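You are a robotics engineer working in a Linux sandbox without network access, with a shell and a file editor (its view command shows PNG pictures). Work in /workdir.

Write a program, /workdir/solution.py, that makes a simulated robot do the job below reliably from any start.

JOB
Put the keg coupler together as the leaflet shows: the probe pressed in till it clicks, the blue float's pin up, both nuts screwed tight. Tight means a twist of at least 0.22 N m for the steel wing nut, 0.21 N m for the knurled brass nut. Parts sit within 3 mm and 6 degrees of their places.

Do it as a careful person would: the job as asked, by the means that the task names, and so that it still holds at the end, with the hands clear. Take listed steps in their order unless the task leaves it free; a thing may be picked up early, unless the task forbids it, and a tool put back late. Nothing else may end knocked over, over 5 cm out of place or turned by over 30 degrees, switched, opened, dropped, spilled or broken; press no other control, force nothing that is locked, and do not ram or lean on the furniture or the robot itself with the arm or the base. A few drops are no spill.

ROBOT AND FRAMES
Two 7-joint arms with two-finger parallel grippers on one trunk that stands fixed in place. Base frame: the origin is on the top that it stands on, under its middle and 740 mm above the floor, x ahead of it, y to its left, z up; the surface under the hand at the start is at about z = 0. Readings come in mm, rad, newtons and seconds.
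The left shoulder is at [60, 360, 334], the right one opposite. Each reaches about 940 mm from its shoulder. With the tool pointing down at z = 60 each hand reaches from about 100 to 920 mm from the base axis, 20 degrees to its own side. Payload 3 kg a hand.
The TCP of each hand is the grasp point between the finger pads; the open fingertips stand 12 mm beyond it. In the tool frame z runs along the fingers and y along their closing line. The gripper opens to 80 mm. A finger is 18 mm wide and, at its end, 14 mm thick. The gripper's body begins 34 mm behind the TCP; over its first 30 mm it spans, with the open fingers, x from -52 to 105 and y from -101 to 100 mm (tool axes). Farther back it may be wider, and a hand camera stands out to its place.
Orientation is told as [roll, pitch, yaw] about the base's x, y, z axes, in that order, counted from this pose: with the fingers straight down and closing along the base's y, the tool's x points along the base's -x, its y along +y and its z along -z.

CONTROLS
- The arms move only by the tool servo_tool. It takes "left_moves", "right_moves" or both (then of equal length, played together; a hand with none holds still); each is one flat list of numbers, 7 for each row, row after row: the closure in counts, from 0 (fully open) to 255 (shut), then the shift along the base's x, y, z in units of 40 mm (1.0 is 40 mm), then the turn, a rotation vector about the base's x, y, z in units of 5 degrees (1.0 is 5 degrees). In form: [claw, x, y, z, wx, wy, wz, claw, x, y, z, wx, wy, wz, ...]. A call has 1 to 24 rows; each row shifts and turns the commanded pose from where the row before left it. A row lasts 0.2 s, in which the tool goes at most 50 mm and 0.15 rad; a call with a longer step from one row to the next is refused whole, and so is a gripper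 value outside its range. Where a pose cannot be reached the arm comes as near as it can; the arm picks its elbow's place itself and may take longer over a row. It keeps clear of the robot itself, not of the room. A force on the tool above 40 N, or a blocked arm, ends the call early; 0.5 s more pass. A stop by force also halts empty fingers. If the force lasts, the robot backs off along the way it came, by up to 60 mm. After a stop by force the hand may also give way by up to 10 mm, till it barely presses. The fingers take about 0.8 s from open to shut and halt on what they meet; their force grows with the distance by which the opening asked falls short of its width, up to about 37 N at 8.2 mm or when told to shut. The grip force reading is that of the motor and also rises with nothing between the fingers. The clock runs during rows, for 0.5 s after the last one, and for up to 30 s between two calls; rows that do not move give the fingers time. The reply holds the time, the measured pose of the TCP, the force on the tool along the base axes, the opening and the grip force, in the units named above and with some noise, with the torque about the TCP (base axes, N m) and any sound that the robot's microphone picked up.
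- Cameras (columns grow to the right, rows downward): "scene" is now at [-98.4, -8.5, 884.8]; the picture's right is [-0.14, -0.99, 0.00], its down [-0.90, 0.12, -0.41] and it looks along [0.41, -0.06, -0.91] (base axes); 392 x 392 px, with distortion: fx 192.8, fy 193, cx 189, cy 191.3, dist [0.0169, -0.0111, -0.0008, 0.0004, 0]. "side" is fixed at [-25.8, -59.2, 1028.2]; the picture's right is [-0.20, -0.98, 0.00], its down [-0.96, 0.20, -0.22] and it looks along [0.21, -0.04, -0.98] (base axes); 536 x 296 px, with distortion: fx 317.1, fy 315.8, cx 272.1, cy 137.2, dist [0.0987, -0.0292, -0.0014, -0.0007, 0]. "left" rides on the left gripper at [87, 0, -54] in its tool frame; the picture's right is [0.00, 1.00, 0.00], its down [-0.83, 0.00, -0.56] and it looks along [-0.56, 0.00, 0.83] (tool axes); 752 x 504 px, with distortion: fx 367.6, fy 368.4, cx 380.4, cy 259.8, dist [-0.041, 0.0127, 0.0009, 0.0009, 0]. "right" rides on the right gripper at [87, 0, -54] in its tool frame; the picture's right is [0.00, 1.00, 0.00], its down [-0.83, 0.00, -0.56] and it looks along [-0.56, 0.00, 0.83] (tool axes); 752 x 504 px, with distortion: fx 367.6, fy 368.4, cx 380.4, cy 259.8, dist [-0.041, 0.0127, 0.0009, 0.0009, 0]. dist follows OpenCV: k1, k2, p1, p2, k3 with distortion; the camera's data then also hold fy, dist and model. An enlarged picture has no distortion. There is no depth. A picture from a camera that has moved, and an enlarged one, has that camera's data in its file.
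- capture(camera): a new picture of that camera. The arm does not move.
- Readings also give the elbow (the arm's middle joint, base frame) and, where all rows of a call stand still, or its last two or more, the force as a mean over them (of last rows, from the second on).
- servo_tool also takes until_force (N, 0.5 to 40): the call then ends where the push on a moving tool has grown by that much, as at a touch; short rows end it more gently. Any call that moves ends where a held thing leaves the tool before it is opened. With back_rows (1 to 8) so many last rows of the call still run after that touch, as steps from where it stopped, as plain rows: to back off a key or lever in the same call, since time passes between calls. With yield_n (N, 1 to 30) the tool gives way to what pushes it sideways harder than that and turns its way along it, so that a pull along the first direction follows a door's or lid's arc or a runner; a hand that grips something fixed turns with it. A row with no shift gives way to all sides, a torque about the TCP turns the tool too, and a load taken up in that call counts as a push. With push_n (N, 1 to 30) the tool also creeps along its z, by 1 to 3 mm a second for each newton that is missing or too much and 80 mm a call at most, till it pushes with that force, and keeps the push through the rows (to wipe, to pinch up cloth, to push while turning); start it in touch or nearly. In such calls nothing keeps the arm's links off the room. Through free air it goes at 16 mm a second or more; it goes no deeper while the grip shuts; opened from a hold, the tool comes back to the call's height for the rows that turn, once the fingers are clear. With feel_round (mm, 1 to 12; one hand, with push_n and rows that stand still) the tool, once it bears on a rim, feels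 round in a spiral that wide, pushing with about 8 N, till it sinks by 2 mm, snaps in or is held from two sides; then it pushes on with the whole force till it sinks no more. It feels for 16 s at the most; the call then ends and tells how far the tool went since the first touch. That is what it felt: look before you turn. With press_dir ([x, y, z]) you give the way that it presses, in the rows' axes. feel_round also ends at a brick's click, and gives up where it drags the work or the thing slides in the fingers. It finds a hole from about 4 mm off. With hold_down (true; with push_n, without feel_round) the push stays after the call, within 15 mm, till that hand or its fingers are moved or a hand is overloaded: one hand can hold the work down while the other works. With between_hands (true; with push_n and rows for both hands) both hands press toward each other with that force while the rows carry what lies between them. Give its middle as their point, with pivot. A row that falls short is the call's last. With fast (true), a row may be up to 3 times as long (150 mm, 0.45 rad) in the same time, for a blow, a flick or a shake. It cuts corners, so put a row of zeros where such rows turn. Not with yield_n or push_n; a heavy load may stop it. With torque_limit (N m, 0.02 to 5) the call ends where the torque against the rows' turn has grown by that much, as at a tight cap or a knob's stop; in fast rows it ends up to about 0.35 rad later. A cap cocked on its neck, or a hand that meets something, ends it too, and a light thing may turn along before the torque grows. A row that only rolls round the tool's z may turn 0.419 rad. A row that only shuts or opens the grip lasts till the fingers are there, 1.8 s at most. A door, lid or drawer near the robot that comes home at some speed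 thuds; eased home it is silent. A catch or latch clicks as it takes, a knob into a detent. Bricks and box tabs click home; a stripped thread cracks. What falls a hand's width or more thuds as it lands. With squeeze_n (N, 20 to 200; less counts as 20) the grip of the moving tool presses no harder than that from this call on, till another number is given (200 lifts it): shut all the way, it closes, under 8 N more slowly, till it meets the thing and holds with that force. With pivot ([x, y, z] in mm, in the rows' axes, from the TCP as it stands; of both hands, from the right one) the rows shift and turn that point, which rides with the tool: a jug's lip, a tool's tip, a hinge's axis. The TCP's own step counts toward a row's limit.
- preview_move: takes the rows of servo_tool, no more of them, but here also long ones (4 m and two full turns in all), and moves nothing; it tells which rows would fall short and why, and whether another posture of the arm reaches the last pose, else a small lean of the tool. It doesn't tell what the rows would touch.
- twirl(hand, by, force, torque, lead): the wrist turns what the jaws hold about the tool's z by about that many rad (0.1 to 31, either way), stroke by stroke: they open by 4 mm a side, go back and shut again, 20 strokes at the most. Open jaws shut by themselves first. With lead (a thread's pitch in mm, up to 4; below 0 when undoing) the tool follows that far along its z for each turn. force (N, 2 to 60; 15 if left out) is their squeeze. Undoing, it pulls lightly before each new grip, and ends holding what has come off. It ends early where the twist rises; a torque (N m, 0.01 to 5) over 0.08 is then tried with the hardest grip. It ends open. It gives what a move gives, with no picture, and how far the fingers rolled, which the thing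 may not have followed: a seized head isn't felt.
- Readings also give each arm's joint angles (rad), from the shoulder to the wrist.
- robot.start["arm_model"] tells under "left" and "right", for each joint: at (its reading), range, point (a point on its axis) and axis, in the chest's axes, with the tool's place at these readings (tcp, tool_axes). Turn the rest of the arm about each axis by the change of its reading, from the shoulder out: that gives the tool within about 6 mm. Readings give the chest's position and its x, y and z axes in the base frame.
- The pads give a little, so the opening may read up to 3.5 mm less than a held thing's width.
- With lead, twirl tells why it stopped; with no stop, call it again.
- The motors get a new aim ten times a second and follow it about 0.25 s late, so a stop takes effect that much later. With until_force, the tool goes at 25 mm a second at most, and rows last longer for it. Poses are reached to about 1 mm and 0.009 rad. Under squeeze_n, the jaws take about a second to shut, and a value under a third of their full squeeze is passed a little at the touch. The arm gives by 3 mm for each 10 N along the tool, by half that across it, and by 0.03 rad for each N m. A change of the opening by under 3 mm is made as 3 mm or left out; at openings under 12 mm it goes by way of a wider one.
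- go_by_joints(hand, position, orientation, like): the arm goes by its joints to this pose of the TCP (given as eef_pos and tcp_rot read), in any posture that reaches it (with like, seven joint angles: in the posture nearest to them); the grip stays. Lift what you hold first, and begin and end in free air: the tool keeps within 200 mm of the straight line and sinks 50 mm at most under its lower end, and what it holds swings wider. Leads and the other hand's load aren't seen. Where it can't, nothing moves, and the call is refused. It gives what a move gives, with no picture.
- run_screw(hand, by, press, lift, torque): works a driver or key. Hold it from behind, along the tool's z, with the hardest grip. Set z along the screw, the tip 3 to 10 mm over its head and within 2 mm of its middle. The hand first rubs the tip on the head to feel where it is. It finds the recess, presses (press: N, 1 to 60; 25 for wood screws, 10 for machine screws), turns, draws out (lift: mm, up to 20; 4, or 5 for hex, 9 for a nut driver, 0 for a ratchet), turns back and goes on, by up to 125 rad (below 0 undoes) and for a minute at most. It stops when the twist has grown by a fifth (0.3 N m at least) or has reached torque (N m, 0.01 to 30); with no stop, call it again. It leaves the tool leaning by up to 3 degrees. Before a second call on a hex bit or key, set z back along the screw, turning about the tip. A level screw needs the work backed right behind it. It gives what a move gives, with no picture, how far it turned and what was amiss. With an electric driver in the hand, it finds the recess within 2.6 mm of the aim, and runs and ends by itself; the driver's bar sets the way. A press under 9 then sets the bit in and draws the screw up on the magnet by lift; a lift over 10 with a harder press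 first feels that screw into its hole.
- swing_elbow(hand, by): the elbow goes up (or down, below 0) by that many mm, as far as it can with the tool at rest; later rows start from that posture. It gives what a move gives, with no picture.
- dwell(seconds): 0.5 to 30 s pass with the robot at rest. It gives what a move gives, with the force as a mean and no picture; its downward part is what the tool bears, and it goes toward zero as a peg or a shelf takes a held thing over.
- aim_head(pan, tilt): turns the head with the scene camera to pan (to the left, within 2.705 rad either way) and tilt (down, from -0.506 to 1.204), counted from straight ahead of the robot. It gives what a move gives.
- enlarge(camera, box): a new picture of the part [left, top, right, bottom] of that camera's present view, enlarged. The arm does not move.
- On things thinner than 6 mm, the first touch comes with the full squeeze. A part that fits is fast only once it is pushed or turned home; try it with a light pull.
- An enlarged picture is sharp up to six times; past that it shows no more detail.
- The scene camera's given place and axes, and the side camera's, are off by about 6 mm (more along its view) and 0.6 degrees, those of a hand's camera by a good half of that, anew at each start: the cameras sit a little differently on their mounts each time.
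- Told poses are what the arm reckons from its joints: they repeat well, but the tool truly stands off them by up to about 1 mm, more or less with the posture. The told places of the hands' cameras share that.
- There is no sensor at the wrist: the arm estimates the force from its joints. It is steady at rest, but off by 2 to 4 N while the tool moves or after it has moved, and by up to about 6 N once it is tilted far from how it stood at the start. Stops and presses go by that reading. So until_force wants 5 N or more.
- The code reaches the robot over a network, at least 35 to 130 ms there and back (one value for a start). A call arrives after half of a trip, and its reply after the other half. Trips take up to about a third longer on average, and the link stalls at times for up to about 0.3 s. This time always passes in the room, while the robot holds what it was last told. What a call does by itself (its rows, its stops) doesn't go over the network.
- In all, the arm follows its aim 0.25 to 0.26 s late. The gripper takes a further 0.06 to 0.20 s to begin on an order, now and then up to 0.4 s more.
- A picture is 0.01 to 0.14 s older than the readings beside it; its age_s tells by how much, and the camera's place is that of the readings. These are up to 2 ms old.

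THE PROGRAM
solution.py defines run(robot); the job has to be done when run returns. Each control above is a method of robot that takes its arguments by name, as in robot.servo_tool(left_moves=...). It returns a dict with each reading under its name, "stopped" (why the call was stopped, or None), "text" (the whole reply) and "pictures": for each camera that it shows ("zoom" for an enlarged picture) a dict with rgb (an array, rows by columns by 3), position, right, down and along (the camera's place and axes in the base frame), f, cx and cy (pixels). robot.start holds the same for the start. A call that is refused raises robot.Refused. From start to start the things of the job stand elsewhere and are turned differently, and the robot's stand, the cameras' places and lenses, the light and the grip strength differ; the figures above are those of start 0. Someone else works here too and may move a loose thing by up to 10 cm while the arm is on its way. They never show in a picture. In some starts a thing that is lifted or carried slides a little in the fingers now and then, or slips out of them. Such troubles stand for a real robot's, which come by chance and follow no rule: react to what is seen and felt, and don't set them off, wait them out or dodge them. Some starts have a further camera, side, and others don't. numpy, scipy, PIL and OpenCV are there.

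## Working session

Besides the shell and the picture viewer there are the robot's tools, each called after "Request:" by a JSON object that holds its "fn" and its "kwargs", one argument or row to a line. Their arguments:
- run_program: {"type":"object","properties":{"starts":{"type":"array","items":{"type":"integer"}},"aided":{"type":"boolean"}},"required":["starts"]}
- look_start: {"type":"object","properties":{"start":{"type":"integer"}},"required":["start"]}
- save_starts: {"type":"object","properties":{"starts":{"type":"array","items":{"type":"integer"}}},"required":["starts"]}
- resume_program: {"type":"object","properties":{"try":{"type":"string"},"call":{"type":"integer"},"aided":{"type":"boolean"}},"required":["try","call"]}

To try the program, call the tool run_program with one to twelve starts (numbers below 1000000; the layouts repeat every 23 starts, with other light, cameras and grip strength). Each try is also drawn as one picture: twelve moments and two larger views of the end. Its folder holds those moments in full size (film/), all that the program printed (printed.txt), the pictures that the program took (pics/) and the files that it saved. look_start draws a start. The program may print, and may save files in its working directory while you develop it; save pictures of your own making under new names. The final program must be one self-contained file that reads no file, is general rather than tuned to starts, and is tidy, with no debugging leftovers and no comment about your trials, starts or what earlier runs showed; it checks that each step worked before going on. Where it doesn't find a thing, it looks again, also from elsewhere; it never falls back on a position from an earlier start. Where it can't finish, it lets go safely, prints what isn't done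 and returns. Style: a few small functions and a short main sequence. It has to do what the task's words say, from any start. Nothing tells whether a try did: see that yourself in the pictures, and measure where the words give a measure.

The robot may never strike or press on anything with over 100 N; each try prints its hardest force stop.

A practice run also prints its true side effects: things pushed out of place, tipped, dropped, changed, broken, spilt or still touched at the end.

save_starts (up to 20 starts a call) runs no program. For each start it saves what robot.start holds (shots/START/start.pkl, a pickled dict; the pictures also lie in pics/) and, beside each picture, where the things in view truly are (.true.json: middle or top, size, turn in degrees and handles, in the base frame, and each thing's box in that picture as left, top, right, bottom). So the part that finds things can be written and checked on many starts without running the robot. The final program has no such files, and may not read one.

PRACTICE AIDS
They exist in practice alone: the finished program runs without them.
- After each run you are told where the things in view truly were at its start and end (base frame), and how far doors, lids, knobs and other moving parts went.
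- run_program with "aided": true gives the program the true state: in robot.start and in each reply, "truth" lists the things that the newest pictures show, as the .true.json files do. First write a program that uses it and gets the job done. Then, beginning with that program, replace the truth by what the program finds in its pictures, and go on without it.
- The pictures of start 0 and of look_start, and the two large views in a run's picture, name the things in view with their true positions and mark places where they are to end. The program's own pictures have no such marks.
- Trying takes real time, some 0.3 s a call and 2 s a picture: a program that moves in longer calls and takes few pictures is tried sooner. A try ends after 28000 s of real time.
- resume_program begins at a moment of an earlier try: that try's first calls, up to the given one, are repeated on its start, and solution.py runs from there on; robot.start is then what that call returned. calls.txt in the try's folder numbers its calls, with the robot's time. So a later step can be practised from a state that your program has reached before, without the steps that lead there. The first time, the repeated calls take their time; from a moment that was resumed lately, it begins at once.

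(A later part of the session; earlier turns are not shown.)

```bash
cd /workdir/dev; ./mk x_log.py; cat x_log.py | head -80; cat res
```

```text
import pickle,time,os,sys
np.set_printoptions(precision=2,suppress=True,linewidth=200)
GO=[]; REAL={}; LOG=[]; NOTES=[]; STATE={'calls':0,'t':0,'job':None,'truth':None}
NAMES={v:k for k,v in list(globals().items()) if isinstance(v,Shape)}; NAMES.update({HOLDERS[0]:'H0',HOLDERS[1]:'H1'})
SH={v:k for k,v in NAMES.items()}
for _p in PARTS:
    if _p.crown is not _p: NAMES[_p.crown]=NAMES[_p]+'.crown'
def note(*a):
    f=lambda v: NAMES.get(v,'?') if isinstance(v,Shape) else v.name[0].upper() if isinstance(v,Hand) else (f'{v[:3,3].round(1)}{v[:3,2].round(2)}' if isinstance(v,np.ndarray) and v.shape==(4,4) else (round(float(v),2) if isinstance(v,(float,np.floating)) else v))
    open('notes.txt','a').write('[%d c%d] %s\n'%(len(LOG),STATE['calls'],' '.join(str(f(v)) for v in a)))
    NOTES.append((len(LOG),[NAMES.get(v) if isinstance(v,Shape) else v.name if isinstance(v,Hand) else str(v) if isinstance(v,Exception) else v for v in a]))
class Spy:
    def __init__(s,robot): s.robot=robot; s.start=robot.start; s.Refused=robot.Refused
    def __getattr__(s,n):
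        def call(**k):
            who=[]; f=sys._getframe(1)
            while f and len(who)<7:
                if f.f_code.co_name not in ('w','servo','picture','<listcomp>'): who.append(f.f_code.co_name)
                f=f.f_back
            who='<'.join(who[:3])
            t0=time.time()
            try: r=getattr(s.robot,n)(**k)
            except s.Refused as e:
                note('REFUSED',n,who,e,k.get('hand'),np.array(k.get('position',0)),np.array(k.get('like',0)),'from',*[h.q for h in STATE['job'].hands]); raise
            if n=='go_by_joints':
                d=np.abs(np.array(r[k['hand']+'_joint angles'])-k['like']).max(); q0=STATE['job'].hands[k['hand']=='right'].q
                GO.append((q0,k['like'],r[k['hand']+'_joint angles'],r['time_s']-STATE['t']))
                if d>0.15: note('POSTURE off',d,who)
            STATE['calls']+=1; REAL[n]=REAL.get(n,np.zeros(2))+[1,time.time()-t0]
            if r.get('truth') and n in('capture','enlarge'): STATE['truth']=r['truth']
            if 'time_s' in r and n not in ('capture','enlarge'):
                h=k.get('hand') or ('left' if 'left_moves' in k else 'right'); STATE['t']=r['time_s']
                ex=[l for l in r['text'].split('\n') if not l.startswith(('left_','right_','left joints','right joints','time_s','chest','head','stops so far'))]
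                open('moves.txt','a').write('c%d %.0f r%.1f %s %s %s w%s g%s F%s Mz%s %s\n'%(STATE['calls'],r['time_s'],time.time()-t0,who,h[0],r[h+'_eef_pos'],r[h+'_width'],r[h+'_grip_force'],r[h+'_wrist_force'],r[h+'_moment'][2],' | '.join(ex)[:200]))
                ex=[l for l in ex if ('asked' not in l or 'torque' in l) and l.strip()]
                if ex: note('EVENT',who,' | '.join(ex)[:220])
            return r
        return call
_picture=Hand.picture
def picture(self,box=None):
    c=_picture(self,box)
    LOG.append(dict(c,rgb=cv2.imencode('.jpg',c['rgb'],[cv2.IMWRITE_JPEG_QUALITY,97,cv2.IMWRITE_JPEG_SAMPLING_FACTOR,cv2.IMWRITE_JPEG_SAMPLING_FACTOR_444])[1],cam=self.name,box=box,tool=self.tool.copy(),width=self.width,mount=self.mount.copy(),truth=STATE['truth']))
    return c
Hand.picture=picture
_look=Hand.look
def look(self,*a,**k):
    v=_look(self,*a,**k); v.entry=LOG[-1]; return v
Hand.look=look
KEY=dict(zip(PARTS,['probe','float','seal','steel hose','wing','valve','brass hose','brass nut']))
def truth(shape,T):
    p=SH.get(NAMES[shape].split('.')[0])
    for t in (STATE['truth'] or []) if p in KEY else []:
        if KEY[p] in t['name'] and 'centre' in t: return 'err%s tilt%d'%((p.middle(T)-t['centre']).round(1),t['tilt'])
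    return ''
def logged(fn,tag):
    def w(shape,T0,views,*a):
        T,share=fn(shape,T0,views,*a); f=sys._getframe(1); who=f.f_code.co_name
        if who in('<genexpr>','<listcomp>'): who=f.f_back.f_code.co_name
        if who in ('locate','settle','calibrate') or shape not in NAMES: return T,share
        if who=='find_part' and len(views)>1 or who=='sits' and tag=='loc': return T,share
        if isinstance(T0,list): T0=T0[0]
        for v in views:
            if hasattr(v,'entry'): v.entry.setdefault('fits',[]).append((NAMES[shape],T,share,who))
        if who=='check_grip': STATE['shares'].append(round(share,2))
        else: note(who,tag,shape,T,'d%s'%(shape.middle(T)-shape.middle(T0)).round(1),'v%d'%len(views),share,'p%.2f'%shape.painted(T,views),truth(shape,T))
        return T,share
    return w
best_fit=logged(best_fit,'fit'); locate=logged(locate,'loc')
def wrap(cls,name):
    def deco(g):
        f=getattr(cls,name)
        def w(self,*a,**k): return g(f,self,*a,**k)
        w.__name__=name; setattr(cls,name,w)
    return deco
@wrap(Job,'check_grip')
def w(f,b,h):
    G=h.grip; STATE['shares']=[]
    try: f(b,h)
#!/bin/sh
# res RUN CALL STEP PART
cd /workdir/dev; d=$(cd ../runs; ls -d $1* | head -1); echo "RESUME=['$d/c$2.pkl',('$3','$4')]" > /tmp/res.py; shift 4; ./mk x_log.py /tmp/res.py x_res.py "$@"
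```

Request:
{"fn": "run_program", "kwargs": {
  "starts": [153,163,164,165,166,167],
  "aided": true
}}

```text
start 153: the program ran to its end; ended at 1179 s after 767 calls; force stops 0; side effects: none; picture: runs/042_start153/film.png
truly, at the start (base frame, mm): blue check float middle [381.0, 113.0, 13.0], turned 179.0 degrees; black seal middle [232.0, 186.0, 28.0], turned 81.0 degrees; steel hose tail middle [286.0, -316.0, 43.0], turned 102.0 degrees; red gas valve middle [397.0, -267.0, 10.0], turned -14.0 degrees; brass hose tail middle [296.0, -365.0, 39.0], turned 102.0 degrees; steel probe middle [333.0, 221.0, 13.0], turned 175.0 degrees; steel wing nut middle [163.0, 35.0, 10.0], turned -46.0 degrees; knurled brass nut middle [406.0, -130.0, 10.0], turned 87.0 degrees; leaflet middle [558.0, -243.0, 133.0], turned -88.0 degrees; beer parts holder middle [239.0, 235.0, 16.0], turned -99.0 degrees; gas parts holder middle [286.0, -316.0, 17.0], turned -78.0 degrees
truly, at the end (base frame, mm): blue check float middle [330.0, -51.0, 103.0], turned -152.0 degrees; black seal middle [330.0, -50.0, 124.0], turned -41.0 degrees; steel hose tail middle [330.0, -50.0, 144.0], turned 157.0 degrees; red gas valve middle [330.0, -110.0, 85.0], turned -74.0 degrees; brass hose tail middle [330.0, -110.0, 109.0], turned 107.0 degrees; steel probe middle [330.0, -50.0, 82.0], turned 178.0 degrees; steel wing nut middle [330.0, -50.0, 126.0], turned -65.0 degrees; knurled brass nut middle [330.0, -110.0, 92.0], turned 113.0 degrees
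Done.

start 163: the program ran to its end; ended at 1262 s after 881 calls; force stops 0; side effects: none; picture: runs/042_start163/film.png
truly, at the start (base frame, mm): black seal middle [281.0, 136.0, 28.0], turned 107.0 degrees; steel hose tail middle [247.0, -264.0, 43.0], turned 122.0 degrees; red gas valve middle [235.0, -47.0, 10.0], turned 11.0 degrees; brass hose tail middle [274.0, -307.0, 39.0], turned 122.0 degrees; steel probe middle [429.0, 40.0, 13.0], turned 40.0 degrees; steel wing nut middle [431.0, 206.0, 10.0], turned -136.0 degrees; knurled brass nut middle [364.0, -238.0, 10.0], turned -25.0 degrees; leaflet middle [550.0, -250.0, 133.0], turned -91.0 degrees
truly, at the end (base frame, mm): black seal middle [330.0, -50.0, 124.0], turned 87.0 degrees; steel hose tail middle [330.0, -50.0, 144.0], turned 170.0 degrees; red gas valve middle [330.0, -110.0, 85.0], turned 34.0 degrees; brass hose tail middle [330.0, -110.0, 109.0], turned 158.0 degrees; steel probe middle [330.0, -50.0, 82.0], turned -146.0 degrees; steel wing nut middle [330.0, -50.0, 126.0], turned 123.0 degrees; knurled brass nut middle [330.0, -110.0, 92.0], turned -36.0 degrees
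Done.

start 164: the program ran to its end; ended at 1304 s after 875 calls; force stops 0; side effects: none; picture: runs/042_start164/film.png
truly, at the start (base frame, mm): black seal middle [276.0, 131.0, 28.0], turned 65.0 degrees; steel hose tail middle [285.0, -307.0, 43.0], turned 62.0 degrees; red gas valve middle [222.0, 40.0, 10.0], turned 120.0 degrees; brass hose tail middle [262.0, -352.0, 39.0], turned 62.0 degrees; steel probe middle [250.0, 311.0, 13.0], turned 64.0 degrees; steel wing nut middle [448.0, 21.0, 10.0], turned -137.0 degrees; knurled brass nut middle [159.0, -262.0, 10.0], turned 55.0 degrees; black linen tray middle [440.0, -660.0, 18.0], turned -90.0 degrees; leaflet middle [564.0, -250.0, 133.0], turned -94.0 degrees; gas parts holder middle [285.0, -307.0, 17.0], turned -118.0 degrees; yellow tea towel middle [209.0, -726.0, 25.0], its own corners [[202.0, -689.0, 1.0], [239.0, -615.0, 13.0], [174.0, -676.0, 1.0], [172.0, -875.0, 1.0]], 21% lying open; beer parts holder middle [297.0, 177.0, 16.0], turned -115.0 degrees
truly, at the end (base frame, mm): black seal middle [330.0, -50.0, 124.0], turned 57.0 degrees; steel hose tail middle [330.0, -50.0, 144.0], turned 71.0 degrees; red gas valve middle [330.0, -109.0, 85.0], turned -111.0 degrees; brass hose tail middle [331.0, -109.0, 109.0], turned 7.0 degrees; steel probe middle [330.0, -50.0, 82.0], turned 116.0 degrees; steel wing nut middle [330.0, -50.0, 126.0], turned -105.0 degrees; knurled brass nut middle [330.0, -110.0, 92.0], turned -64.0 degrees
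mount brass hose tail - stopped in row 3 (left hand): the held thing left the tool; the commanded pose is now the measured one
mount brass hose tail - no free way for the left arm
mount brass hose tail - no free way for the left arm
Done.

start 165: the program ran to its end; ended at 1902 s after 1297 calls; force stops 1, the hardest at 40 N; side effects: none; picture: runs/042_start165/film.png
truly, at the start (base frame, mm): blue check float middle [484.0, 56.0, 13.0], turned -13.0 degrees; black seal middle [317.0, 180.0, 28.0], turned 125.0 degrees; steel hose tail middle [335.0, -237.0, 43.0], turned 64.0 degrees; red gas valve middle [437.0, -204.0, 10.0], turned -121.0 degrees; brass hose tail middle [313.0, -281.0, 39.0], turned 64.0 degrees; steel probe middle [215.0, -23.0, 13.0], turned 159.0 degrees; steel wing nut middle [318.0, 79.0, 10.0], turned -117.0 degrees; knurled brass nut middle [433.0, -276.0, 10.0], turned -98.0 degrees; leaflet middle [595.0, -263.0, 133.0], turned -95.0 degrees; gas parts holder middle [335.0, -237.0, 17.0], turned -116.0 degrees
truly, at the end (base frame, mm): black seal middle [380.0, -50.0, 124.0], turned 110.0 degrees; steel hose tail middle [380.0, -50.0, 144.0], turned 110.0 degrees; red gas valve middle [380.0, -110.0, 85.0], turned -42.0 degrees; brass hose tail middle [380.0, -110.0, 109.0], turned -35.0 degrees; steel probe middle [380.0, -50.0, 82.0], turned 100.0 degrees; steel wing nut middle [380.0, -50.0, 126.0], turned -123.0 degrees; knurled brass nut middle [380.0, -110.0, 92.0], turned -114.0 degrees
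mount steel probe - the left arm was stopped on its way
mount steel probe - stopped in row 3 (left hand): the held thing left the tool; the commanded pose is now the measured one
mount steel probe - it does not go in
mount steel probe - the left arm was stopped on its way
mount blue float - it is not where it was
mount steel wing nut - the right arm was stopped on its way
mount steel wing nut - stopped in row 3 (right hand): the held thing left the tool; the commanded pose is now the measured one
mount red valve - it is not where it was
mount brass hose tail - stopped in row 3 (left hand): the held thing left the tool; the commanded pose is now the measured one
Done.

start 166: the program ran to its end; ended at 1067 s after 735 calls; force stops 0; side effects: none; picture: runs/042_start166/film.png
truly, at the start (base frame, mm): blue check float middle [313.0, 250.0, 13.0], turned -28.0 degrees; black seal middle [216.0, 144.0, 28.0], turned 81.0 degrees; steel hose tail middle [314.0, -280.0, 43.0], turned 99.0 degrees; red gas valve middle [178.0, -29.0, 10.0], turned 103.0 degrees; brass hose tail middle [322.0, -329.0, 39.0], turned 99.0 degrees; steel probe middle [200.0, 46.0, 13.0], turned -145.0 degrees; steel wing nut middle [476.0, 119.0, 10.0], turned 5.0 degrees; knurled brass nut middle [450.0, -256.0, 10.0], turned 63.0 degrees; leaflet middle [612.0, -263.0, 133.0], turned -92.0 degrees; gas parts holder middle [314.0, -280.0, 17.0], turned -81.0 degrees
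truly, at the end (base frame, mm): blue check float middle [330.0, -50.0, 103.0], turned -44.0 degrees; black seal middle [330.0, -50.0, 124.0], turned 51.0 degrees; steel hose tail middle [330.0, -50.0, 144.0], turned 150.0 degrees; red gas valve middle [330.0, -110.0, 85.0], turned 151.0 degrees; brass hose tail middle [330.0, -110.0, 109.0], turned 147.0 degrees; steel probe middle [330.0, -50.0, 82.0], turned -35.0 degrees; steel wing nut middle [330.0, -50.0, 126.0], turned -76.0 degrees; knurled brass nut middle [330.0, -110.0, 92.0], turned -6.0 degrees
Done.

start 167: the program ran to its end; ended at 1044 s after 691 calls; force stops 0; side effects: none; picture: runs/042_start167/film.png
truly, at the start (base frame, mm): black seal middle [144.0, 8.0, 28.0], turned 90.0 degrees; steel hose tail middle [120.0, -137.0, 43.0], turned 119.0 degrees; red gas valve middle [361.0, -3.0, 18.0], turned -11.0 degrees; brass hose tail middle [144.0, -181.0, 39.0], turned 119.0 degrees; steel probe middle [245.0, -37.0, 15.0], turned -86.0 degrees; steel wing nut middle [348.0, 138.0, 10.0], turned 48.0 degrees; knurled brass nut middle [387.0, 57.0, 10.0], turned -180.0 degrees; leaflet middle [566.0, -248.0, 133.0], turned -104.0 degrees
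truly, at the end (base frame, mm): blue check float middle [330.0, -50.0, 103.0], turned 105.0 degrees; black seal middle [330.0, -50.0, 124.0], turned 130.0 degrees; steel hose tail middle [330.0, -50.0, 144.0], turned 179.0 degrees; red gas valve middle [330.0, -109.0, 85.0], turned -60.0 degrees; brass hose tail middle [330.0, -110.0, 109.0], turned -173.0 degrees; steel probe middle [330.0, -50.0, 82.0], turned -75.0 degrees; steel wing nut middle [330.0, -50.0, 126.0], turned -5.0 degrees; knurled brass nut middle [330.0, -110.0, 92.0], turned 171.0 degrees
Done.
```

```bash
cd /workdir/runs; for s in 153 164 165; do echo == $s; grep -E "TROUBLE|EVENT|REFUSED|NOT SEATED" 042_start$s/notes.txt | cut -c1-260 | grep -v "twirl\|wind" | head -50; done
```

```text
== 153
[26 c115] EVENT move<push<press heard: snap
== 164
[26 c114] EVENT move<push<press heard: snap
[44 c233] NOT SEATED SEAL
[73 c520] EVENT move<take<mount stopped in row 3 (left hand): the held thing left the tool; the commanded pose is now the measured one
[73 c520] TROUBLE stopped in row 3 (left hand): the held thing left the tool; the commanded pose is now the measured one
[85 c610] TROUBLE no free way for the left arm
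[85 c613] TROUBLE no free way for the left arm
[88 c636] EVENT move<examine<take left hand out of reach, approached as far as the arm can: row 8 (row 8: the arm would meet the robot's body; short by 0.0 mm and 0.052 rad)
== 165
[23 c63] EVENT travel<go<approach stopped (left hand): the held thing left the tool; the commanded pose is now the measured one
[23 c63] TROUBLE the left arm was stopped on its way
[25 c73] NOT SEATED PROBE
[32 c102] EVENT move<take<mount stopped in row 3 (left hand): the held thing left the tool; the commanded pose is now the measured one
[32 c102] TROUBLE stopped in row 3 (left hand): the held thing left the tool; the commanded pose is now the measured one
[34 c113] NOT SEATED PROBE
[42 c210] TROUBLE it does not go in
[45 c270] EVENT travel<go<approach heard: thud | stopped (left hand): the held thing left the tool; the commanded pose is now the measured one
[45 c270] TROUBLE the left arm was stopped on its way
[47 c281] NOT SEATED PROBE
[60 c388] EVENT move<push<press heard: snap
[63 c404] TROUBLE it is not where it was
[135 c620] EVENT travel<go<approach stopped (right hand): the held thing left the tool; the commanded pose is now the measured one
[135 c620] TROUBLE the right arm was stopped on its way
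[137 c630] NOT SEATED WING_NUT
[144 c656] EVENT move<take<mount stopped in row 3 (right hand): the held thing left the tool; the commanded pose is now the measured one
[144 c656] TROUBLE stopped in row 3 (right hand): the held thing left the tool; the commanded pose is now the measured one
[146 c666] NOT SEATED WING_NUT
[163 c808] TROUBLE it is not where it was
[204 c915] EVENT move<examine<take right hand out of reach, approached as far as the arm can: row 9 (row 9: the arm would meet the robot's body; short by 0.0 mm and 0.052 rad)
[211 c983] EVENT move<take<mount stopped in row 3 (left hand): the held thing left the tool; the commanded pose is now the measured one
[211 c983] TROUBLE stopped in row 3 (left hand): the held thing left the tool; the commanded pose is now the measured one
[224 c1054] EVENT move<<genexpr><open stopped in row 1 (right hand): the force on the tool passed its limit at 40 N (the readings are from after the stop); the commanded pose is now the measured one
```

```bash
cd /workdir/runs; sed -n 1,75p 042_start165/notes.txt | cut -c1-220
```

```text
[0 c0] STEP prepare t 0
[0 c5] STEP mount PROBE t 6.5
[9 c22] find_part loc PROBE [190.2 -57.5  11.3][0.57 0.82 0.07] d[-0.5  0.8  0. ] v1 0.61 p0.88 err[-0.8 -0.2  1.2] tilt86
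[9 c22] find_part loc PROBE [218.3 -13.6  -0. ][0. 0. 1.] d[ 3.5 10.4 -0. ] v1 0.11 p0.54 err[ 3.3  9.4 29. ] tilt86
[10 c23] find_part loc FLOAT [485.3  55.    0.4][0. 0. 1.] d[ 2.4 -0.8 -0. ] v1 0.5 p0.74 err[ 1.3 -1.   0.4] tilt0
[10 c23] find_part loc FLOAT [476.6  57.7   5.6][ 0.94 -0.33  0.02] d[ 5.9 -2.4  0.2] v1 0.27 p0.58 err[ 4.8 -2.7 -7.1] tilt0
[11 c24] find_part loc SEAL [317.8 179.7  25.9][0. 0. 1.] d[ 1.3  0.  -0. ] v1 0.57 p0.91 err[ 0.8 -0.3  0.4] tilt0
[12 c25] find_part loc STEEL_TAIL [ 334.7 -236.1   22.6][0. 0. 1.] d[ 0.2  0.6 -0. ] v1 0.69 p0.87 err[-0.3  0.9  1.6] tilt0
[12 c25] find_part loc STEEL_TAIL [ 364.2 -247.8   10.6][-0.91  0.39 -0.13] d[ 9.7 -2.5  0.1] v1 0.16 p0.89 err[  9.2  -2.2 -35.3] tilt0
[12 c25] find_part loc STEEL_TAIL [ 331.9 -231.5   44. ][ 0. -0. -1.] d[-2.6  5.2  0. ] v1 0.27 p0.91 err[ -3.1   5.5 -21. ] tilt0
[13 c26] find_part loc WING_NUT [319.2  78.5   1. ][0. 0. 1.] d[1.5 0.  0. ] v1 0.59 p0.78 err[ 1.2 -0.5 -0.3] tilt0
[13 c26] find_part loc WING_NUT [318.9  78.9  20.5][ 0. -0. -1.] d[ 1.2  0.3 -0. ] v1 0.36 p0.78 err[ 0.9 -0.1  1.7] tilt0
[13 c26] find_part loc WING_NUT [305.1  82.   15.1][ 0.98 -0.2   0.01] d[-4.1  1.7  0.2] v1 0.14 p0.70 err[-4.4  1.2  5.2] tilt0
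[14 c27] find_part loc VALVE [ 436.4 -203.5    1.3][0. 0. 1.] d[ 0.6  0.7 -0. ] v1 0.76 p0.88 err[-0.6  0.5  1.3] tilt0
[14 c27] find_part loc VALVE [ 443.4 -206.    20. ][ 0.  0. -1.] d[ 7.5 -1.8  0. ] v1 0.34 p0.88 err[ 6.4 -2.   0. ] tilt0
[14 c27] find_part loc VALVE [ 449.6 -219.3    2.3][-0.47  0.78  0.42] d[ 9.1 -7.3 -0. ] v1 0.24 p0.87 err[ 7.9 -7.5 -3.5] tilt0
[15 c28] find_part loc BRASS_TAIL [ 312.7 -281.3   21.2][0. 0. 1.] d[ 0.5  0.4 -0. ] v1 0.67 p0.71 err[-0.3 -0.3  1. ] tilt0
[15 c28] find_part loc BRASS_TAIL [ 323.7 -311.1   11.3][-0.29  0.94 -0.18] d[  6.1 -11.8   0.3] v1 0.13 p0.59 err[  5.3 -12.4 -31. ] tilt0
[15 c28] find_part loc BRASS_TAIL [ 312.1 -279.6   37.5][ 0.  0. -1.] d[-0.1  2.1 -0. ] v1 0.4 p0.64 err[ -0.9   1.4 -20.3] tilt0
[16 c29] find_part loc BRASS_NUT [ 432.1 -275.2    1.3][0. 0. 1.] d[ 1.   0.7 -0. ] v1 0.64 p0.56 err[-0.9  0.8  1.3] tilt0
[16 c29] find_part loc BRASS_NUT [ 432.6 -275.6   20. ][ 0. -0. -1.] d[1.5 0.3 0. ] v1 0.37 p0.52 err[-0.4  0.4  0. ] tilt0
[16 c29] find_part loc BRASS_NUT [ 441.9 -270.2   15.4][-0.99 -0.15  0.01] d[0.9 4.1 0.1] v1 0.19 p0.53 err[-1.   4.3  5.6] tilt0
[18 c38] find_sockets loc PORT [ 380.1 -110.2    0.9][0. 0. 1.] d[0.9 0.4 0.2] v2 0.55 p0.85 
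[20 c45] find_sockets loc BORE [380.2 -50.1   0.8][0. 0. 1.] d[0.9 0.5 0. ] v2 0.45 p0.75 
[20 c45] plan take L 9.46 [232.    2.2  19.3][ 0.  0. -1.] w 43.5 t -15.0
[22 c54] take loc PROBE [190.3 -57.8  10.6][0.57 0.82 0.06] d[ 0.2 -0.3 -0.9] v2 0.59 p0.81 err[-0.5 -0.5  0.3] tilt86
[23 c61] grip PROBE L [-72.9  -0.1   7.1][ 1.    0.   -0.05] d[-0.2  0.2 -0.3] bias -0.2 w 21.3 [0.67, 0.67] err[-0.8 -0.7  0.1] tilt87
[23 c61] plan put L 2.75 [378.1 -52.6 117.7][ 0.64  0.77 -0.05] w 31.3 t 0
[23 c63] EVENT travel<go<approach stopped (left hand): the held thing left the tool; the commanded pose is now the measured one
[23 c63] TROUBLE the left arm was stopped on its way
[23 c63] RETRY mount PROBE t 117.3
[25 c73] sits fit PROBE.crown [387.9 -46.   40.4][-0.04 -0.01  1.  ] d[ 1.1 -0.  -1.7] v2 0.13 p0.80 err[121.1 -19.5  69.3] tilt86
[25 c73] NOT SEATED PROBE
[30 c86] find_part loc PROBE [236.4 -59.7  10.7][0.71 0.7  0.07] d[ 1.2 -3.3 -1. ] v1 0.47 p0.85 err[ 1.3 -3.4  0.7] tilt86
[30 c86] find_part loc PROBE [253.  -42.6   0. ][0. 0. 1.] d[-12.1 -15.6   0. ] v1 0.12 p0.53 err[-12.  -15.6  29. ] tilt86
[30 c86] plan take L 14.05 [251.3 -45.   15.2][ 0.  0. -1.] w 34.0 t 0.0
[32 c96] take loc PROBE [235.1 -55.7  10.9][0.72 0.69 0.07] d[-0.8  3.5  0.3] v2 0.59 p0.85 err[0.5 0.1 0.9] tilt86
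[32 c102] EVENT move<take<mount stopped in row 3 (left hand): the held thing left the tool; the commanded pose is now the measured one
[32 c102] TROUBLE stopped in row 3 (left hand): the held thing left the tool; the commanded pose is now the measured one
[32 c102] RETRY mount PROBE t 200.3
[34 c113] sits fit PROBE.crown [379.2 -50.5  41.8][0.24 0.01 0.97] d[12.8 -3.1 -1.9] v2 0.13 p0.77 err[168.3  -1.2  69.6] tilt86
[34 c113] NOT SEATED PROBE
[39 c125] find_part loc PROBE [187.9 -74.2  10.7][0.79 0.61 0.08] d[-0.3  1.1 -0.1] v1 0.64 p0.87 err[0.1 0.4 0.9] tilt86
[39 c125] find_part loc PROBE [221.9 -49.6  -0. ][0. 0. 1.] d[ 0.5  0.1 -0. ] v1 0.08 p0.67 err[ 0.9 -0.6 29. ] tilt86
[39 c125] plan take R 7.12 [245.9 -29.3  19.3][-0.14 -0.11 -0.98] w 36.0 t 0.0
[39 c128] POSTURE off 0.16 travel<go<approach
[40 c132] take loc PROBE [187.5 -74.5   9.8][0.79 0.61 0.07] d[-0.5 -0.3 -1. ] v1 0.63 p0.90 err[-0.4  0.1 -0.1] tilt86
[41 c139] grip PROBE R [-71.3   0.3  20.1][ 0.97 -0.   -0.25] d[-0.2  0.1 -0.3] bias 0.34 w 21.8 [0.63, 0.63] err[-0.5 -0.2  0.4] tilt86
[41 c139] plan put R 2.22 [379.  -48.7 118.5][ 0.62 -0.74 -0.25] w 31.8 t 0
[42 c165] grip PROBE R [-71.3   0.3  20.1][ 0.97 -0.   -0.25] d[ 0. -0.  0.] bias 0.56 w 21.8 [0.69, 0.69] err[-1.1  0.4 -0.9] tilt0
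[42 c210] TROUBLE it does not go in
[42 c210] insert PROBE entry 96.0 depth 41.5 off [0.4 0.6] foot 53.19 calls 45
[42 c210] RETRY mount PROBE t 355.9
[42 c213] plan lay R 2.78 [215.8 -52.5  19. ][-0.08 -0.14 -0.99] w 35.8 t 0
[42 c235] plan take L 5.2 [215.6 -52.8  18.5][ 0.  0. -1.] w 36.0 t 0.0
[44 c246] take loc PROBE [ 180.8 -121.5   10.5][0.5  0.86 0.07] d[ 1.4 -5.7  1. ] v2 0.58 p0.86 err[-0.1 -0.3  0.6] tilt86
[45 c253] grip PROBE L [-72.8  -0.4  10.2][ 1.    0.01 -0.09] d[0.1 0.3 0.2] bias 0.41 w 21.6 [0.66, 0.66] err[-0.5 -0.   1.2] tilt86
[45 c253] plan put L 4.8 [377.  -51.9 117.9][ 0.86  0.51 -0.09] w 31.6 t 0
[45 c270] EVENT travel<go<approach heard: thud | stopped (left hand): the held thing left the tool; the commanded pose is now the measured one
[45 c270] TROUBLE the left arm was stopped on its way
[45 c270] RETRY mount PROBE t 427.2
[47 c281] sits fit PROBE.crown [373.  -45.5  37.5][ 0.26 -0.01  0.97] d[14.1  1.1 -6.2] v2 0.13 p0.85 err[-120.2  -92.    65.1] tilt86
[47 c281] NOT SEATED PROBE
[52 c293] find_part loc PROBE [479.5  10.4  10.8][0.55 0.83 0.08] d[ 1.1  0.9 -0.3] v1 0.64 p0.91 err[-1.3 -0.8  1. ] tilt86
[52 c293] find_part loc PROBE [501.3  43.2  -0. ][0. 0. 1.] d[-0.4 -1.2 -0. ] v1 0.14 p0.88 err[-2.7 -2.8 29. ] tilt86
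[52 c293] plan take L 11.68 [520.7  73.1  18.3][-0.25 -0.73 -0.64] w 43.5 t 15.0
[54 c302] take loc PROBE [480.8  11.   10.9][0.56 0.83 0.07] d[ 1.4  0.6 -0.2] v2 0.61 p0.85 err[ 0.2 -0.2  0.8] tilt86
[55 c309] grip PROBE L [45.5  0.8 65.4][-0.58 -0.01 -0.81] d[ 3.  -0.   3.2] bias 0 w 21.8 [0.29, 0.67] err[0.2 0.2 1.3] tilt86
[55 c309] plan put L 1.22 [381.3 -50.8 124.2][-0.44  0.38 -0.81] w 31.8 t 0
[57 c352] check_base fit BORE [379.8 -49.9   0. ][ 0. -0.  1.] d[-0.2 -0.1  0. ] v2 0.35 p0.77 
[58 c353] grip PROBE L [47.1  0.2 63.5][-0.63 -0.01 -0.77] d[-0.4 -0.5 -0.3] bias 0.73 w 21.8 [0.5, 0.53] err[-0.3 -0.1  0.5] tilt2
[58 c371] insert PROBE entry 96.0 depth 41.5 off [-1.   0.9] foot 41.31 calls 18
[60 c381] sits fit PROBE.crown [379.3 -50.3  42.1][0.01 0.   1.  ] d[ 0. -0.  0.] v2 0.46 p0.91 err[-0.2 -0.3  1.1] tilt0
[60 c381] STEP press PROBE t 590.0
[60 c383] plan push L 0.04 [380.  -50.2 141.2][ 0.  0. -1.] w 0 t 0
```

```bash
cd /workdir/runs; grep -n "c10[3-6][0-9] " 042_start165/moves.txt | cut -c1-220; grep -n "\[22[0-9] " 042_start165/notes.txt | cut -c1-220
```

```text
808:c1030 1512 r0.6 travel<go<approach l [211.0, -99.7, 71.5] w7.3 g25.1 F[1.0, -1.4, 0.6] Mz0.04 
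809:c1031 1513 r0.6 travel<go<approach l [208.3, -73.5, 71.5] w7.3 g25.1 F[-0.4, -2.1, -0.2] Mz0.07 
810:c1032 1514 r0.6 travel<go<approach l [205.1, -46.6, 71.6] w7.3 g24.7 F[-1.1, -1.8, -0.4] Mz0.11 
811:c1033 1515 r0.6 travel<go<approach l [200.9, -17.8, 71.1] w7.3 g25.5 F[-0.8, -1.6, 0.2] Mz0.03 
812:c1034 1516 r0.6 travel<go<approach l [197.3, 10.5, 70.9] w7.3 g24.7 F[-1.7, -1.7, 0.2] Mz-0.09 
813:c1035 1516 r0.7 travel<go<approach l [192.2, 40.4, 66.8] w7.3 g24.9 F[-2.8, -1.6, 0.0] Mz-0.02 
814:c1036 1518 r0.8 move<approach<lay l [191.8, 39.7, 67.3] w7.3 g25.5 F[-0.3, -1.6, -1.0] Mz0.06 
815:c1037 1522 r2.7 move<lay<put l [191.4, 39.7, 18.6] w7.3 g25.3 F[-0.6, -1.2, -0.6] Mz0.01 
816:c1038 1523 r0.8 move<<genexpr><open l [191.5, 39.8, 18.5] w21.3 g0.0 F[-0.6, -1.2, -0.4] Mz0.01 
817:c1039 1524 r0.9 move<withdraw<let_go l [192.5, 39.8, 66.7] w21.3 g0.0 F[-0.4, -1.9, -1.6] Mz0.03 
818:c1040 1526 r1.0 travel<go<park l [389.8, 182.6, 216.6] w21.3 g0.0 F[-1.4, -1.8, 0.7] Mz0.05 
819:c1041 1528 r0.8 travel<go<park l [321.5, 272.3, 438.9] w21.3 g0.0 F[-1.3, -2.0, -0.6] Mz-0.04 
820:c1042 1530 r0.7 travel<go<park l [278.1, 360.0, 603.4] w21.3 g0.0 F[-1.3, -2.1, -0.1] Mz-0.06 
821:c1043 1531 r0.6 move<<genexpr><open r [278.3, -359.6, 602.9] w23.5 g0.0 F[-0.1, 1.4, 1.2] Mz0.03 
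822:c1044 1533 r0.8 travel<go<approach r [464.1, -162.9, 379.5] w23.5 g0.0 F[-2.6, -0.5, 2.0] Mz0.24 
823:c1045 1535 r0.8 travel<go<approach r [173.2, 39.6, 66.8] w23.5 g0.1 F[0.3, 0.4, 0.2] Mz0.05 
824:c1046 1536 r0.4 move<approach<take r [173.5, 39.6, 66.7] w23.5 g0.0 F[0.6, -0.4, 0.7] Mz0.05 
825:c1048 1539 r1.2 move<examine<take r [173.3, 39.7, 67.1] w23.5 g0.1 F[-1.8, -0.7, 0.3] Mz0.16 
826:c1050 1542 r1.3 move<examine<take r [173.5, 39.7, 66.8] w23.5 g0.1 F[0.1, -0.3, 1.4] Mz0.11 
827:c1051 1544 r0.8 move<take<mount r [183.2, 40.1, 35.9] w23.5 g0.0 F[-0.3, 0.3, 0.6] Mz0.3 
828:c1052 1545 r0.8 move<take<mount r [188.5, 40.2, 20.2] w23.5 g0.0 F[0.1, -0.1, 1.7] Mz0.17 
829:c1053 1547 r0.7 move<take<mount r [192.2, 40.9, 14.7] w23.8 g0.7 F[-2.0, -1.5, 7.3] Mz0.09 
830:c1054 1548 r0.6 move<<genexpr><open r [191.9, 40.9, 14.7] w12.9 g0.4 F[-1.3, -0.3, 0.8] Mz0.09 stopped in row 1 (right hand): the force on the tool passed its limit at 40 N (the readings are from after the stop); the
831:c1055 1549 r0.7 move<<genexpr><open r [191.9, 40.9, 14.7] w7.6 g25.0 F[-0.6, 0.0, -0.1] Mz0.13 
832:c1056 1550 r0.6 move<take<mount r [191.9, 40.6, 19.6] w7.6 g25.2 F[0.3, 0.4, -1.0] Mz0.07 
833:c1057 1551 r0.8 move<take<mount r [171.8, 41.1, 68.2] w7.6 g25.4 F[-1.4, 0.1, 0.1] Mz0.07 
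834:c1059 1555 r3.2 travel<go<approach r [195.8, 46.0, 74.6] w7.6 g24.6 F[-2.4, -0.7, -0.1] Mz0.09 
835:c1060 1556 r0.6 travel<go<approach r [217.1, 48.0, 74.4] w7.6 g25.5 F[-1.6, -0.4, 0.9] Mz0.1 
836:c1061 1557 r0.6 travel<go<approach r [236.2, 48.4, 74.0] w7.6 g25.5 F[-1.4, 1.3, 0.3] Mz0.15 
837:c1062 1558 r0.6 travel<go<approach r [253.3, 44.5, 73.9] w7.6 g25.4 F[-0.5, 0.5, 1.1] Mz0.25 
838:c1063 1559 r0.6 travel<go<approach r [268.5, 38.8, 74.2] w7.6 g25.5 F[-2.1, -0.3, 0.6] Mz0.2 
839:c1064 1559 r0.6 travel<go<approach r [280.9, 31.2, 74.6] w7.6 g25.1 F[-1.7, 0.7, -0.2] Mz0.15 
840:c1065 1560 r0.6 travel<go<approach r [290.9, 21.7, 104.1] w7.6 g24.9 F[-1.3, 0.6, 0.4] Mz0.15 
841:c1066 1561 r0.8 travel<go<approach r [298.0, 11.9, 134.8] w7.6 g24.8 F[0.0, 0.4, -0.8] Mz0.01 
842:c1067 1562 r0.6 travel<go<approach r [300.6, 5.4, 150.0] w7.6 g25.1 F[-0.8, 0.7, -0.1] Mz0.19 
843:c1068 1563 r0.6 travel<go<approach r [303.4, -0.0, 165.0] w7.6 g24.7 F[0.4, 0.6, -0.5] Mz0.13 
844:c1069 1564 r0.6 travel<go<approach r [307.9, -17.6, 170.2] w7.6 g25.0 F[-1.4, 2.0, 0.1] Mz0.07 
331:[221 c1010] take loc BRASS_TAIL [ 270.4 -308.9   10.8][-0.64 -0.74 -0.2 ] d[-1.3  1.   2.6] v2 0.26 p0.68 err[-0.7 -0.8 -0.9] tilt101
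332:[222 c1017] grip BRASS_TAIL L [26.7  0.2  4.6][-0.98 -0.01  0.2 ] d[-0.4  0.2 -0.5] bias -1.42 w 7.3 [0.49, 0.49] err[-1.4 -1.4  0.3] tilt102
333:[222 c1017] plan lay L 3.54 [192.1  40.1  17.2][-0.05  0.   -1.  ] w 21.3 t 0
334:[222 c1039] plan take R 10.87 [192.1  39.6  15.3][ 0.34 -0.   -0.94] w 23.2 t 0.0
335:[224 c1050] take loc BRASS_TAIL [218.2  40.9  11.2][-0.98 -0.02 -0.2 ] d[ 0.5  0.9 -2.3] v2 0.45 p0.67 err[-1.2 -0.5 -0.5] tilt101
336:[224 c1054] EVENT move<<genexpr><open stopped in row 1 (right hand): the force on the tool passed its limit at 40 N (the readings are from after the stop); the commanded pose is now the measured one
337:[225 c1058] grip BRASS_TAIL R [22.7  0.1 13.2][-0.98 -0.   -0.2 ] d[-0.2 -0.5 -0.3] bias -0.42 w 7.6 [0.32, 0.32] err[-1.6  0.2 -0.9] tilt101
338:[225 c1058] plan put R 3.22 [ 382.9 -118.   118.8][-0.33  0.92 -0.2 ] w 17.6 t 0
339:[226 c1105] grip BRASS_TAIL R [22.8 -0.  13.2][-0.98 -0.   -0.19] d[ 0.1 -0.1  0.1] bias -0.17 w 7.6 [0.39, 0.39] err[0.1 0.2 0.4] tilt0
340:[226 c1109] insert BRASS_TAIL entry 95.93 depth 91.0 off [ 0.2 -0.2] foot 91.18 calls 4
341:[228 c1122] sits fit BRASS_TAIL.crown [ 380.5 -110.4   91.8][-0. -0.  1.] d[0. 0. 0.] v2 0.43 p0.61 err[ 0.5 -0.5  1.6] tilt0
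342:[228 c1122] STEP mount BRASS_NUT t 1621.4
343:[228 c1124] plan take L 1.53 [ 432.1 -275.2   20.3][ 0.  0. -1.] w 45.0 t 0.0
```

View /workdir/runs/042_start165/film.png

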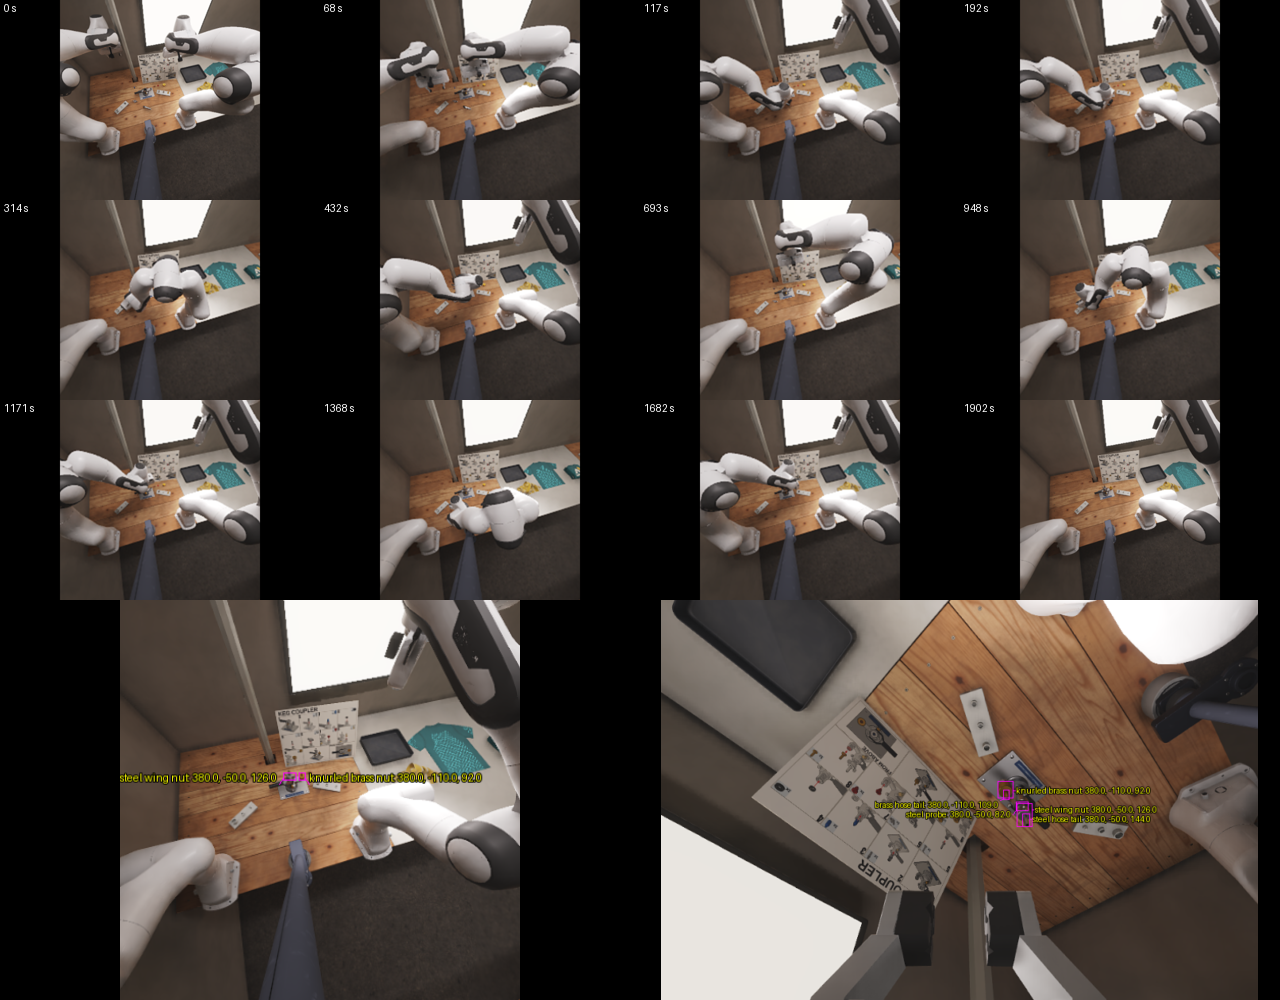

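```bash
cd /workdir/runs; awk '{split($1,a,"c"); if (a[2]>=163 && a[2]<=185) print}' 042_start165/moves.txt | cut -c1-250; grep -h "insert PROBE" 03[5-8]*/notes.txt 042*/notes.txt | awk '{print $(NF-2), $NF}' | sort -k2 -n | tr '\n' ';'
```

```text
c163 297 r1.0 travel<go<approach r [378.6, -48.7, 190.3] w21.8 g25.3 F[-0.9, -1.8, 2.3] Mz0.38 
c164 298 r1.0 move<approach<put r [379.7, -49.2, 190.1] w21.8 g25.1 F[0.0, 0.0, 1.7] Mz0.18 
c166 299 r1.3 move<insert<put r [378.6, -47.7, 181.7] w21.8 g24.4 F[-0.9, -0.1, 1.6] Mz0.39 
c167 300 r0.9 move<insert<put r [379.2, -48.9, 175.7] w21.8 g25.5 F[-0.7, 0.0, 2.1] Mz0.36 
c168 301 r0.8 move<insert<put r [379.2, -49.0, 172.1] w21.8 g24.9 F[0.3, -0.2, 1.0] Mz0.35 
c169 304 r2.4 move<insert<put r [378.9, -49.1, 159.7] w21.8 g24.9 F[-1.7, 0.5, 0.0] Mz0.46 
c170 306 r2.3 move<insert<put r [379.1, -48.0, 149.2] w21.8 g25.5 F[-1.5, -1.4, 1.5] Mz0.34 
c171 309 r2.3 move<insert<put r [378.8, -48.2, 137.3] w21.8 g24.8 F[-0.9, -0.8, 1.8] Mz0.43 
c172 311 r2.2 move<insert<put r [378.6, -48.6, 126.2] w21.8 g25.0 F[-1.2, -0.1, 0.4] Mz0.41 
c173 314 r2.1 move<insert<put r [378.7, -48.4, 118.7] w21.8 g25.0 F[-1.2, -1.0, 4.5] Mz0.46 stopped in row 9 (right hand): the force on the tool changed by as much as was asked; the commanded pose now lies on the row's line, as far along as the tool 
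c174 314 r1.0 move<insert<put r [378.5, -48.5, 120.5] w21.8 g25.3 F[-0.6, -0.1, 2.0] Mz0.35 
c175 315 r0.9 move<insert<put r [378.7, -48.3, 120.7] w21.8 g24.8 F[-4.1, -0.5, -0.4] Mz0.31 
c176 317 r1.7 move<insert<put r [378.7, -48.1, 118.7] w21.8 g24.0 F[-4.9, -0.7, 2.6] Mz0.44 stopped in row 6 (right hand): the force on the tool changed by as much as was asked; the commanded pose now lies on the row's line, as far along as the tool 
c177 318 r0.9 move<insert<put r [378.6, -48.0, 120.3] w21.8 g25.3 F[-5.8, -4.3, -0.8] Mz0.41 
c178 319 r1.1 move<insert<put r [378.5, -48.3, 121.5] w21.8 g25.2 F[-6.0, 1.5, -4.5] Mz0.46 
c179 321 r1.8 move<insert<put r [378.8, -48.5, 118.7] w21.8 g25.3 F[-3.8, 1.8, 1.9] Mz0.43 stopped in row 6 (right hand): the force on the tool changed by as much as was asked; the commanded pose now lies on the row's line, as far along as the tool g
c180 321 r0.8 move<insert<put r [378.7, -48.5, 120.2] w21.8 g25.1 F[-5.6, 3.7, -4.3] Mz0.42 
c181 322 r1.0 move<insert<put r [378.8, -48.5, 121.5] w21.8 g24.9 F[-3.7, -0.4, -0.4] Mz0.41 
c182 324 r1.9 move<insert<put r [378.6, -48.5, 118.8] w21.8 g24.8 F[-1.2, 0.1, 3.7] Mz0.31 stopped in row 6 (right hand): the force on the tool changed by as much as was asked; the commanded pose now lies on the row's line, as far along as the tool g
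c183 325 r0.8 move<insert<put r [378.6, -48.7, 119.9] w21.8 g24.8 F[-2.1, 0.5, 0.4] Mz0.25 
c184 326 r1.0 move<insert<put r [378.8, -48.5, 121.5] w21.8 g24.7 F[-4.1, 2.5, -4.0] Mz0.36 
c185 328 r1.6 move<insert<put r [378.8, -48.2, 120.0] w21.8 g25.0 F[-3.9, 0.6, -2.0] Mz0.33 stopped in row 5 (right hand): the force on the tool changed by as much as was asked; the commanded pose now lies on the row's line, as far along as the tool 
52.13 7;40.81 8;40.83 8;41.03 8;41.03 8;41.07 8;41.15 8;41.17 8;41.25 8;41.28 8;41.3 8;41.37 8;41.37 8;41.5 8;41.5 8;41.51 8;41.51 8;41.56 8;41.58 8;41.59 8;41.59 8;41.6 8;41.61 8;41.62 8;41.66 8;41.68 8;41.69 8;41.69 8;41.73 8;41.75 8;41.94 8;42.04 8;42.07 8;42.22 8;42.29 8;42.32 8;42.48 8;42.53 8;42.85 8;47.29 8;41.31 18;40.93 22;100.07 41;102.29 41;97.89 41;55.86 44;53.19 45;
```

```bash
cd /workdir/dev; sed -n 80,200p x_log.py | cut -c1-260; echo ------; cat x_res.py; echo -----; ls ../runs/039_start153; wc -l ../runs/039_start153/calls.txt; tail -3 ../runs/039_start153/calls.txt | cut -c1-200; cat ../runs/039_start153/printed.txt
```

```text
    try: f(b,h)
    finally: note('grip',h.part,h,h.grip,'d%s'%(h.part.middle(h.grip)-h.part.middle(G)).round(1),'bias',h.bias,'w',h.width,[float(x) for x in STATE['shares']],truth(h.part,h.tool@h.grip))
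@wrap(Bench,'approach')
def w(f,b,plan):
    who=sys._getframe(2).f_code.co_name
    if who!='inspect' or plan[0]>6: note('plan',who,plan[1],plan[0],*([plan[2].tools[-1],'w',plan[2].width,'t',plan[2].turn] if plan[1] else []))
    return f(b,plan)
@wrap(Job,'insert')
def w(f,b,h,tool,entry,depth):
    c=STATE['calls']
    try: f(b,h,tool,entry,depth)
    finally: note('insert',h.part,'entry',entry,'depth',depth,'off',(h.tool-tool)[:2,3].round(1),'foot',(h.tool@h.grip)[2,3],'calls',STATE['calls']-c)
@wrap(Job,'sits')
def w(f,b,p,z):
    r=f(b,p,z)
    if not r: note('NOT SEATED',p)
    return r
@wrap(Job,'recover')
def w(f,b):
    e=sys._getframe(2).f_locals; STATE['job']=b
    note('STEP' if e['_']==0 else 'RETRY',e['step'].__name__,*e['parts'],'t',STATE['t'])
    pickle.dump(state(b),open('c%d.pkl'%STATE['calls'],'wb'))
    return f(b)
_painted=Shape.painted
def painted(self,T,views):
    r=_painted(self,T,views)
    if self is FLOAT.crown:
        note('float',r)
        for v in views: v.entry.setdefault('fits',[]).append(('FLOAT.crown',T,r,'sits'))
    return r
Shape.painted=painted
_ti=Trouble.__init__
def ti(self,*a): note('TROUBLE',*a); _ti(self,*a)
Trouble.__init__=ti
def state(b):
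    return dict(lens={h.name:dict(h.lens,rgb=0) for h in b.hands},places={NAMES[k]:v for k,v in b.places.items()},fitted=[NAMES[k] for k in b.fitted],delivered=[NAMES[k] for k in b.delivered],
        hands=[dict(mount=h.mount,opening=h.opening,part=NAMES.get(h.part),grip=h.grip,bias=h.bias,refuge=h.refuge) for h in b.hands])
def restore(b,path):
    d=pickle.load(open('/workdir/runs/'+path,'rb'))
    b.places={SH[k]:v for k,v in d['places'].items()}; b.fitted={SH[k] for k in d['fitted']}; b.delivered={SH[k] for k in d.get('delivered',[])}
    for h,e in zip(b.hands,d['hands']):
        h.__dict__.update(e); h.part=SH.get(h.part); h.lens=d['lens'][h.name]
_run=run
def run(robot):
    t=time.time()
    try: _run(Spy(robot))
    finally:
        note('END real',time.time()-t,'cpu',time.process_time(),'robot',STATE['t'],{k:v.round().tolist() for k,v in REAL.items()})
        pickle.dump(dict(state(STATE['job']),log=LOG,notes=NOTES,go=GO,truth=robot.start.get('truth')),open('log.pkl','wb'))
------
@wrap(Job,'__init__')
def w(f,b,robot):
    f(b,robot); restore(b,RESUME[0])
@wrap(Job,'attempt')
def w(f,b,step,*parts):
    if RESUME[1]:
        if (step.__name__,*[NAMES[p] for p in parts])!=RESUME[1]: return True
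        RESUME[1]=None
    return f(b,step,*parts)
-----
calls.txt
film
film.png
pics
printed.txt
solution.py
675 ../runs/039_start153/calls.txt
673 972.6 s servo_tool
674 974.9 s go_by_joints
675 977.6 s go_by_joints
mount red valve - it is not properly in the fingers
mount red valve - there is no room for a hand
mount red valve - there is no room for a hand
mount red valve - there is no room for a hand
mount red valve - there is no room for a hand
mount red valve - there is no room for a hand
mount red valve - there is no room for a hand
mount red valve - there is no room for a hand
mount red valve - there is no room for a hand
mount red valve - there is no room for a hand
mount red valve - there is no room for a hand
mount red valve - there is no room for a hand
mount red valve - there is no room for a hand
mount red valve - there is no room for a hand
mount red valve - there is no room for a hand
Not done: mount red valve, mount brass hose tail, mount knurled brass nut, tighten knurled brass nut
```

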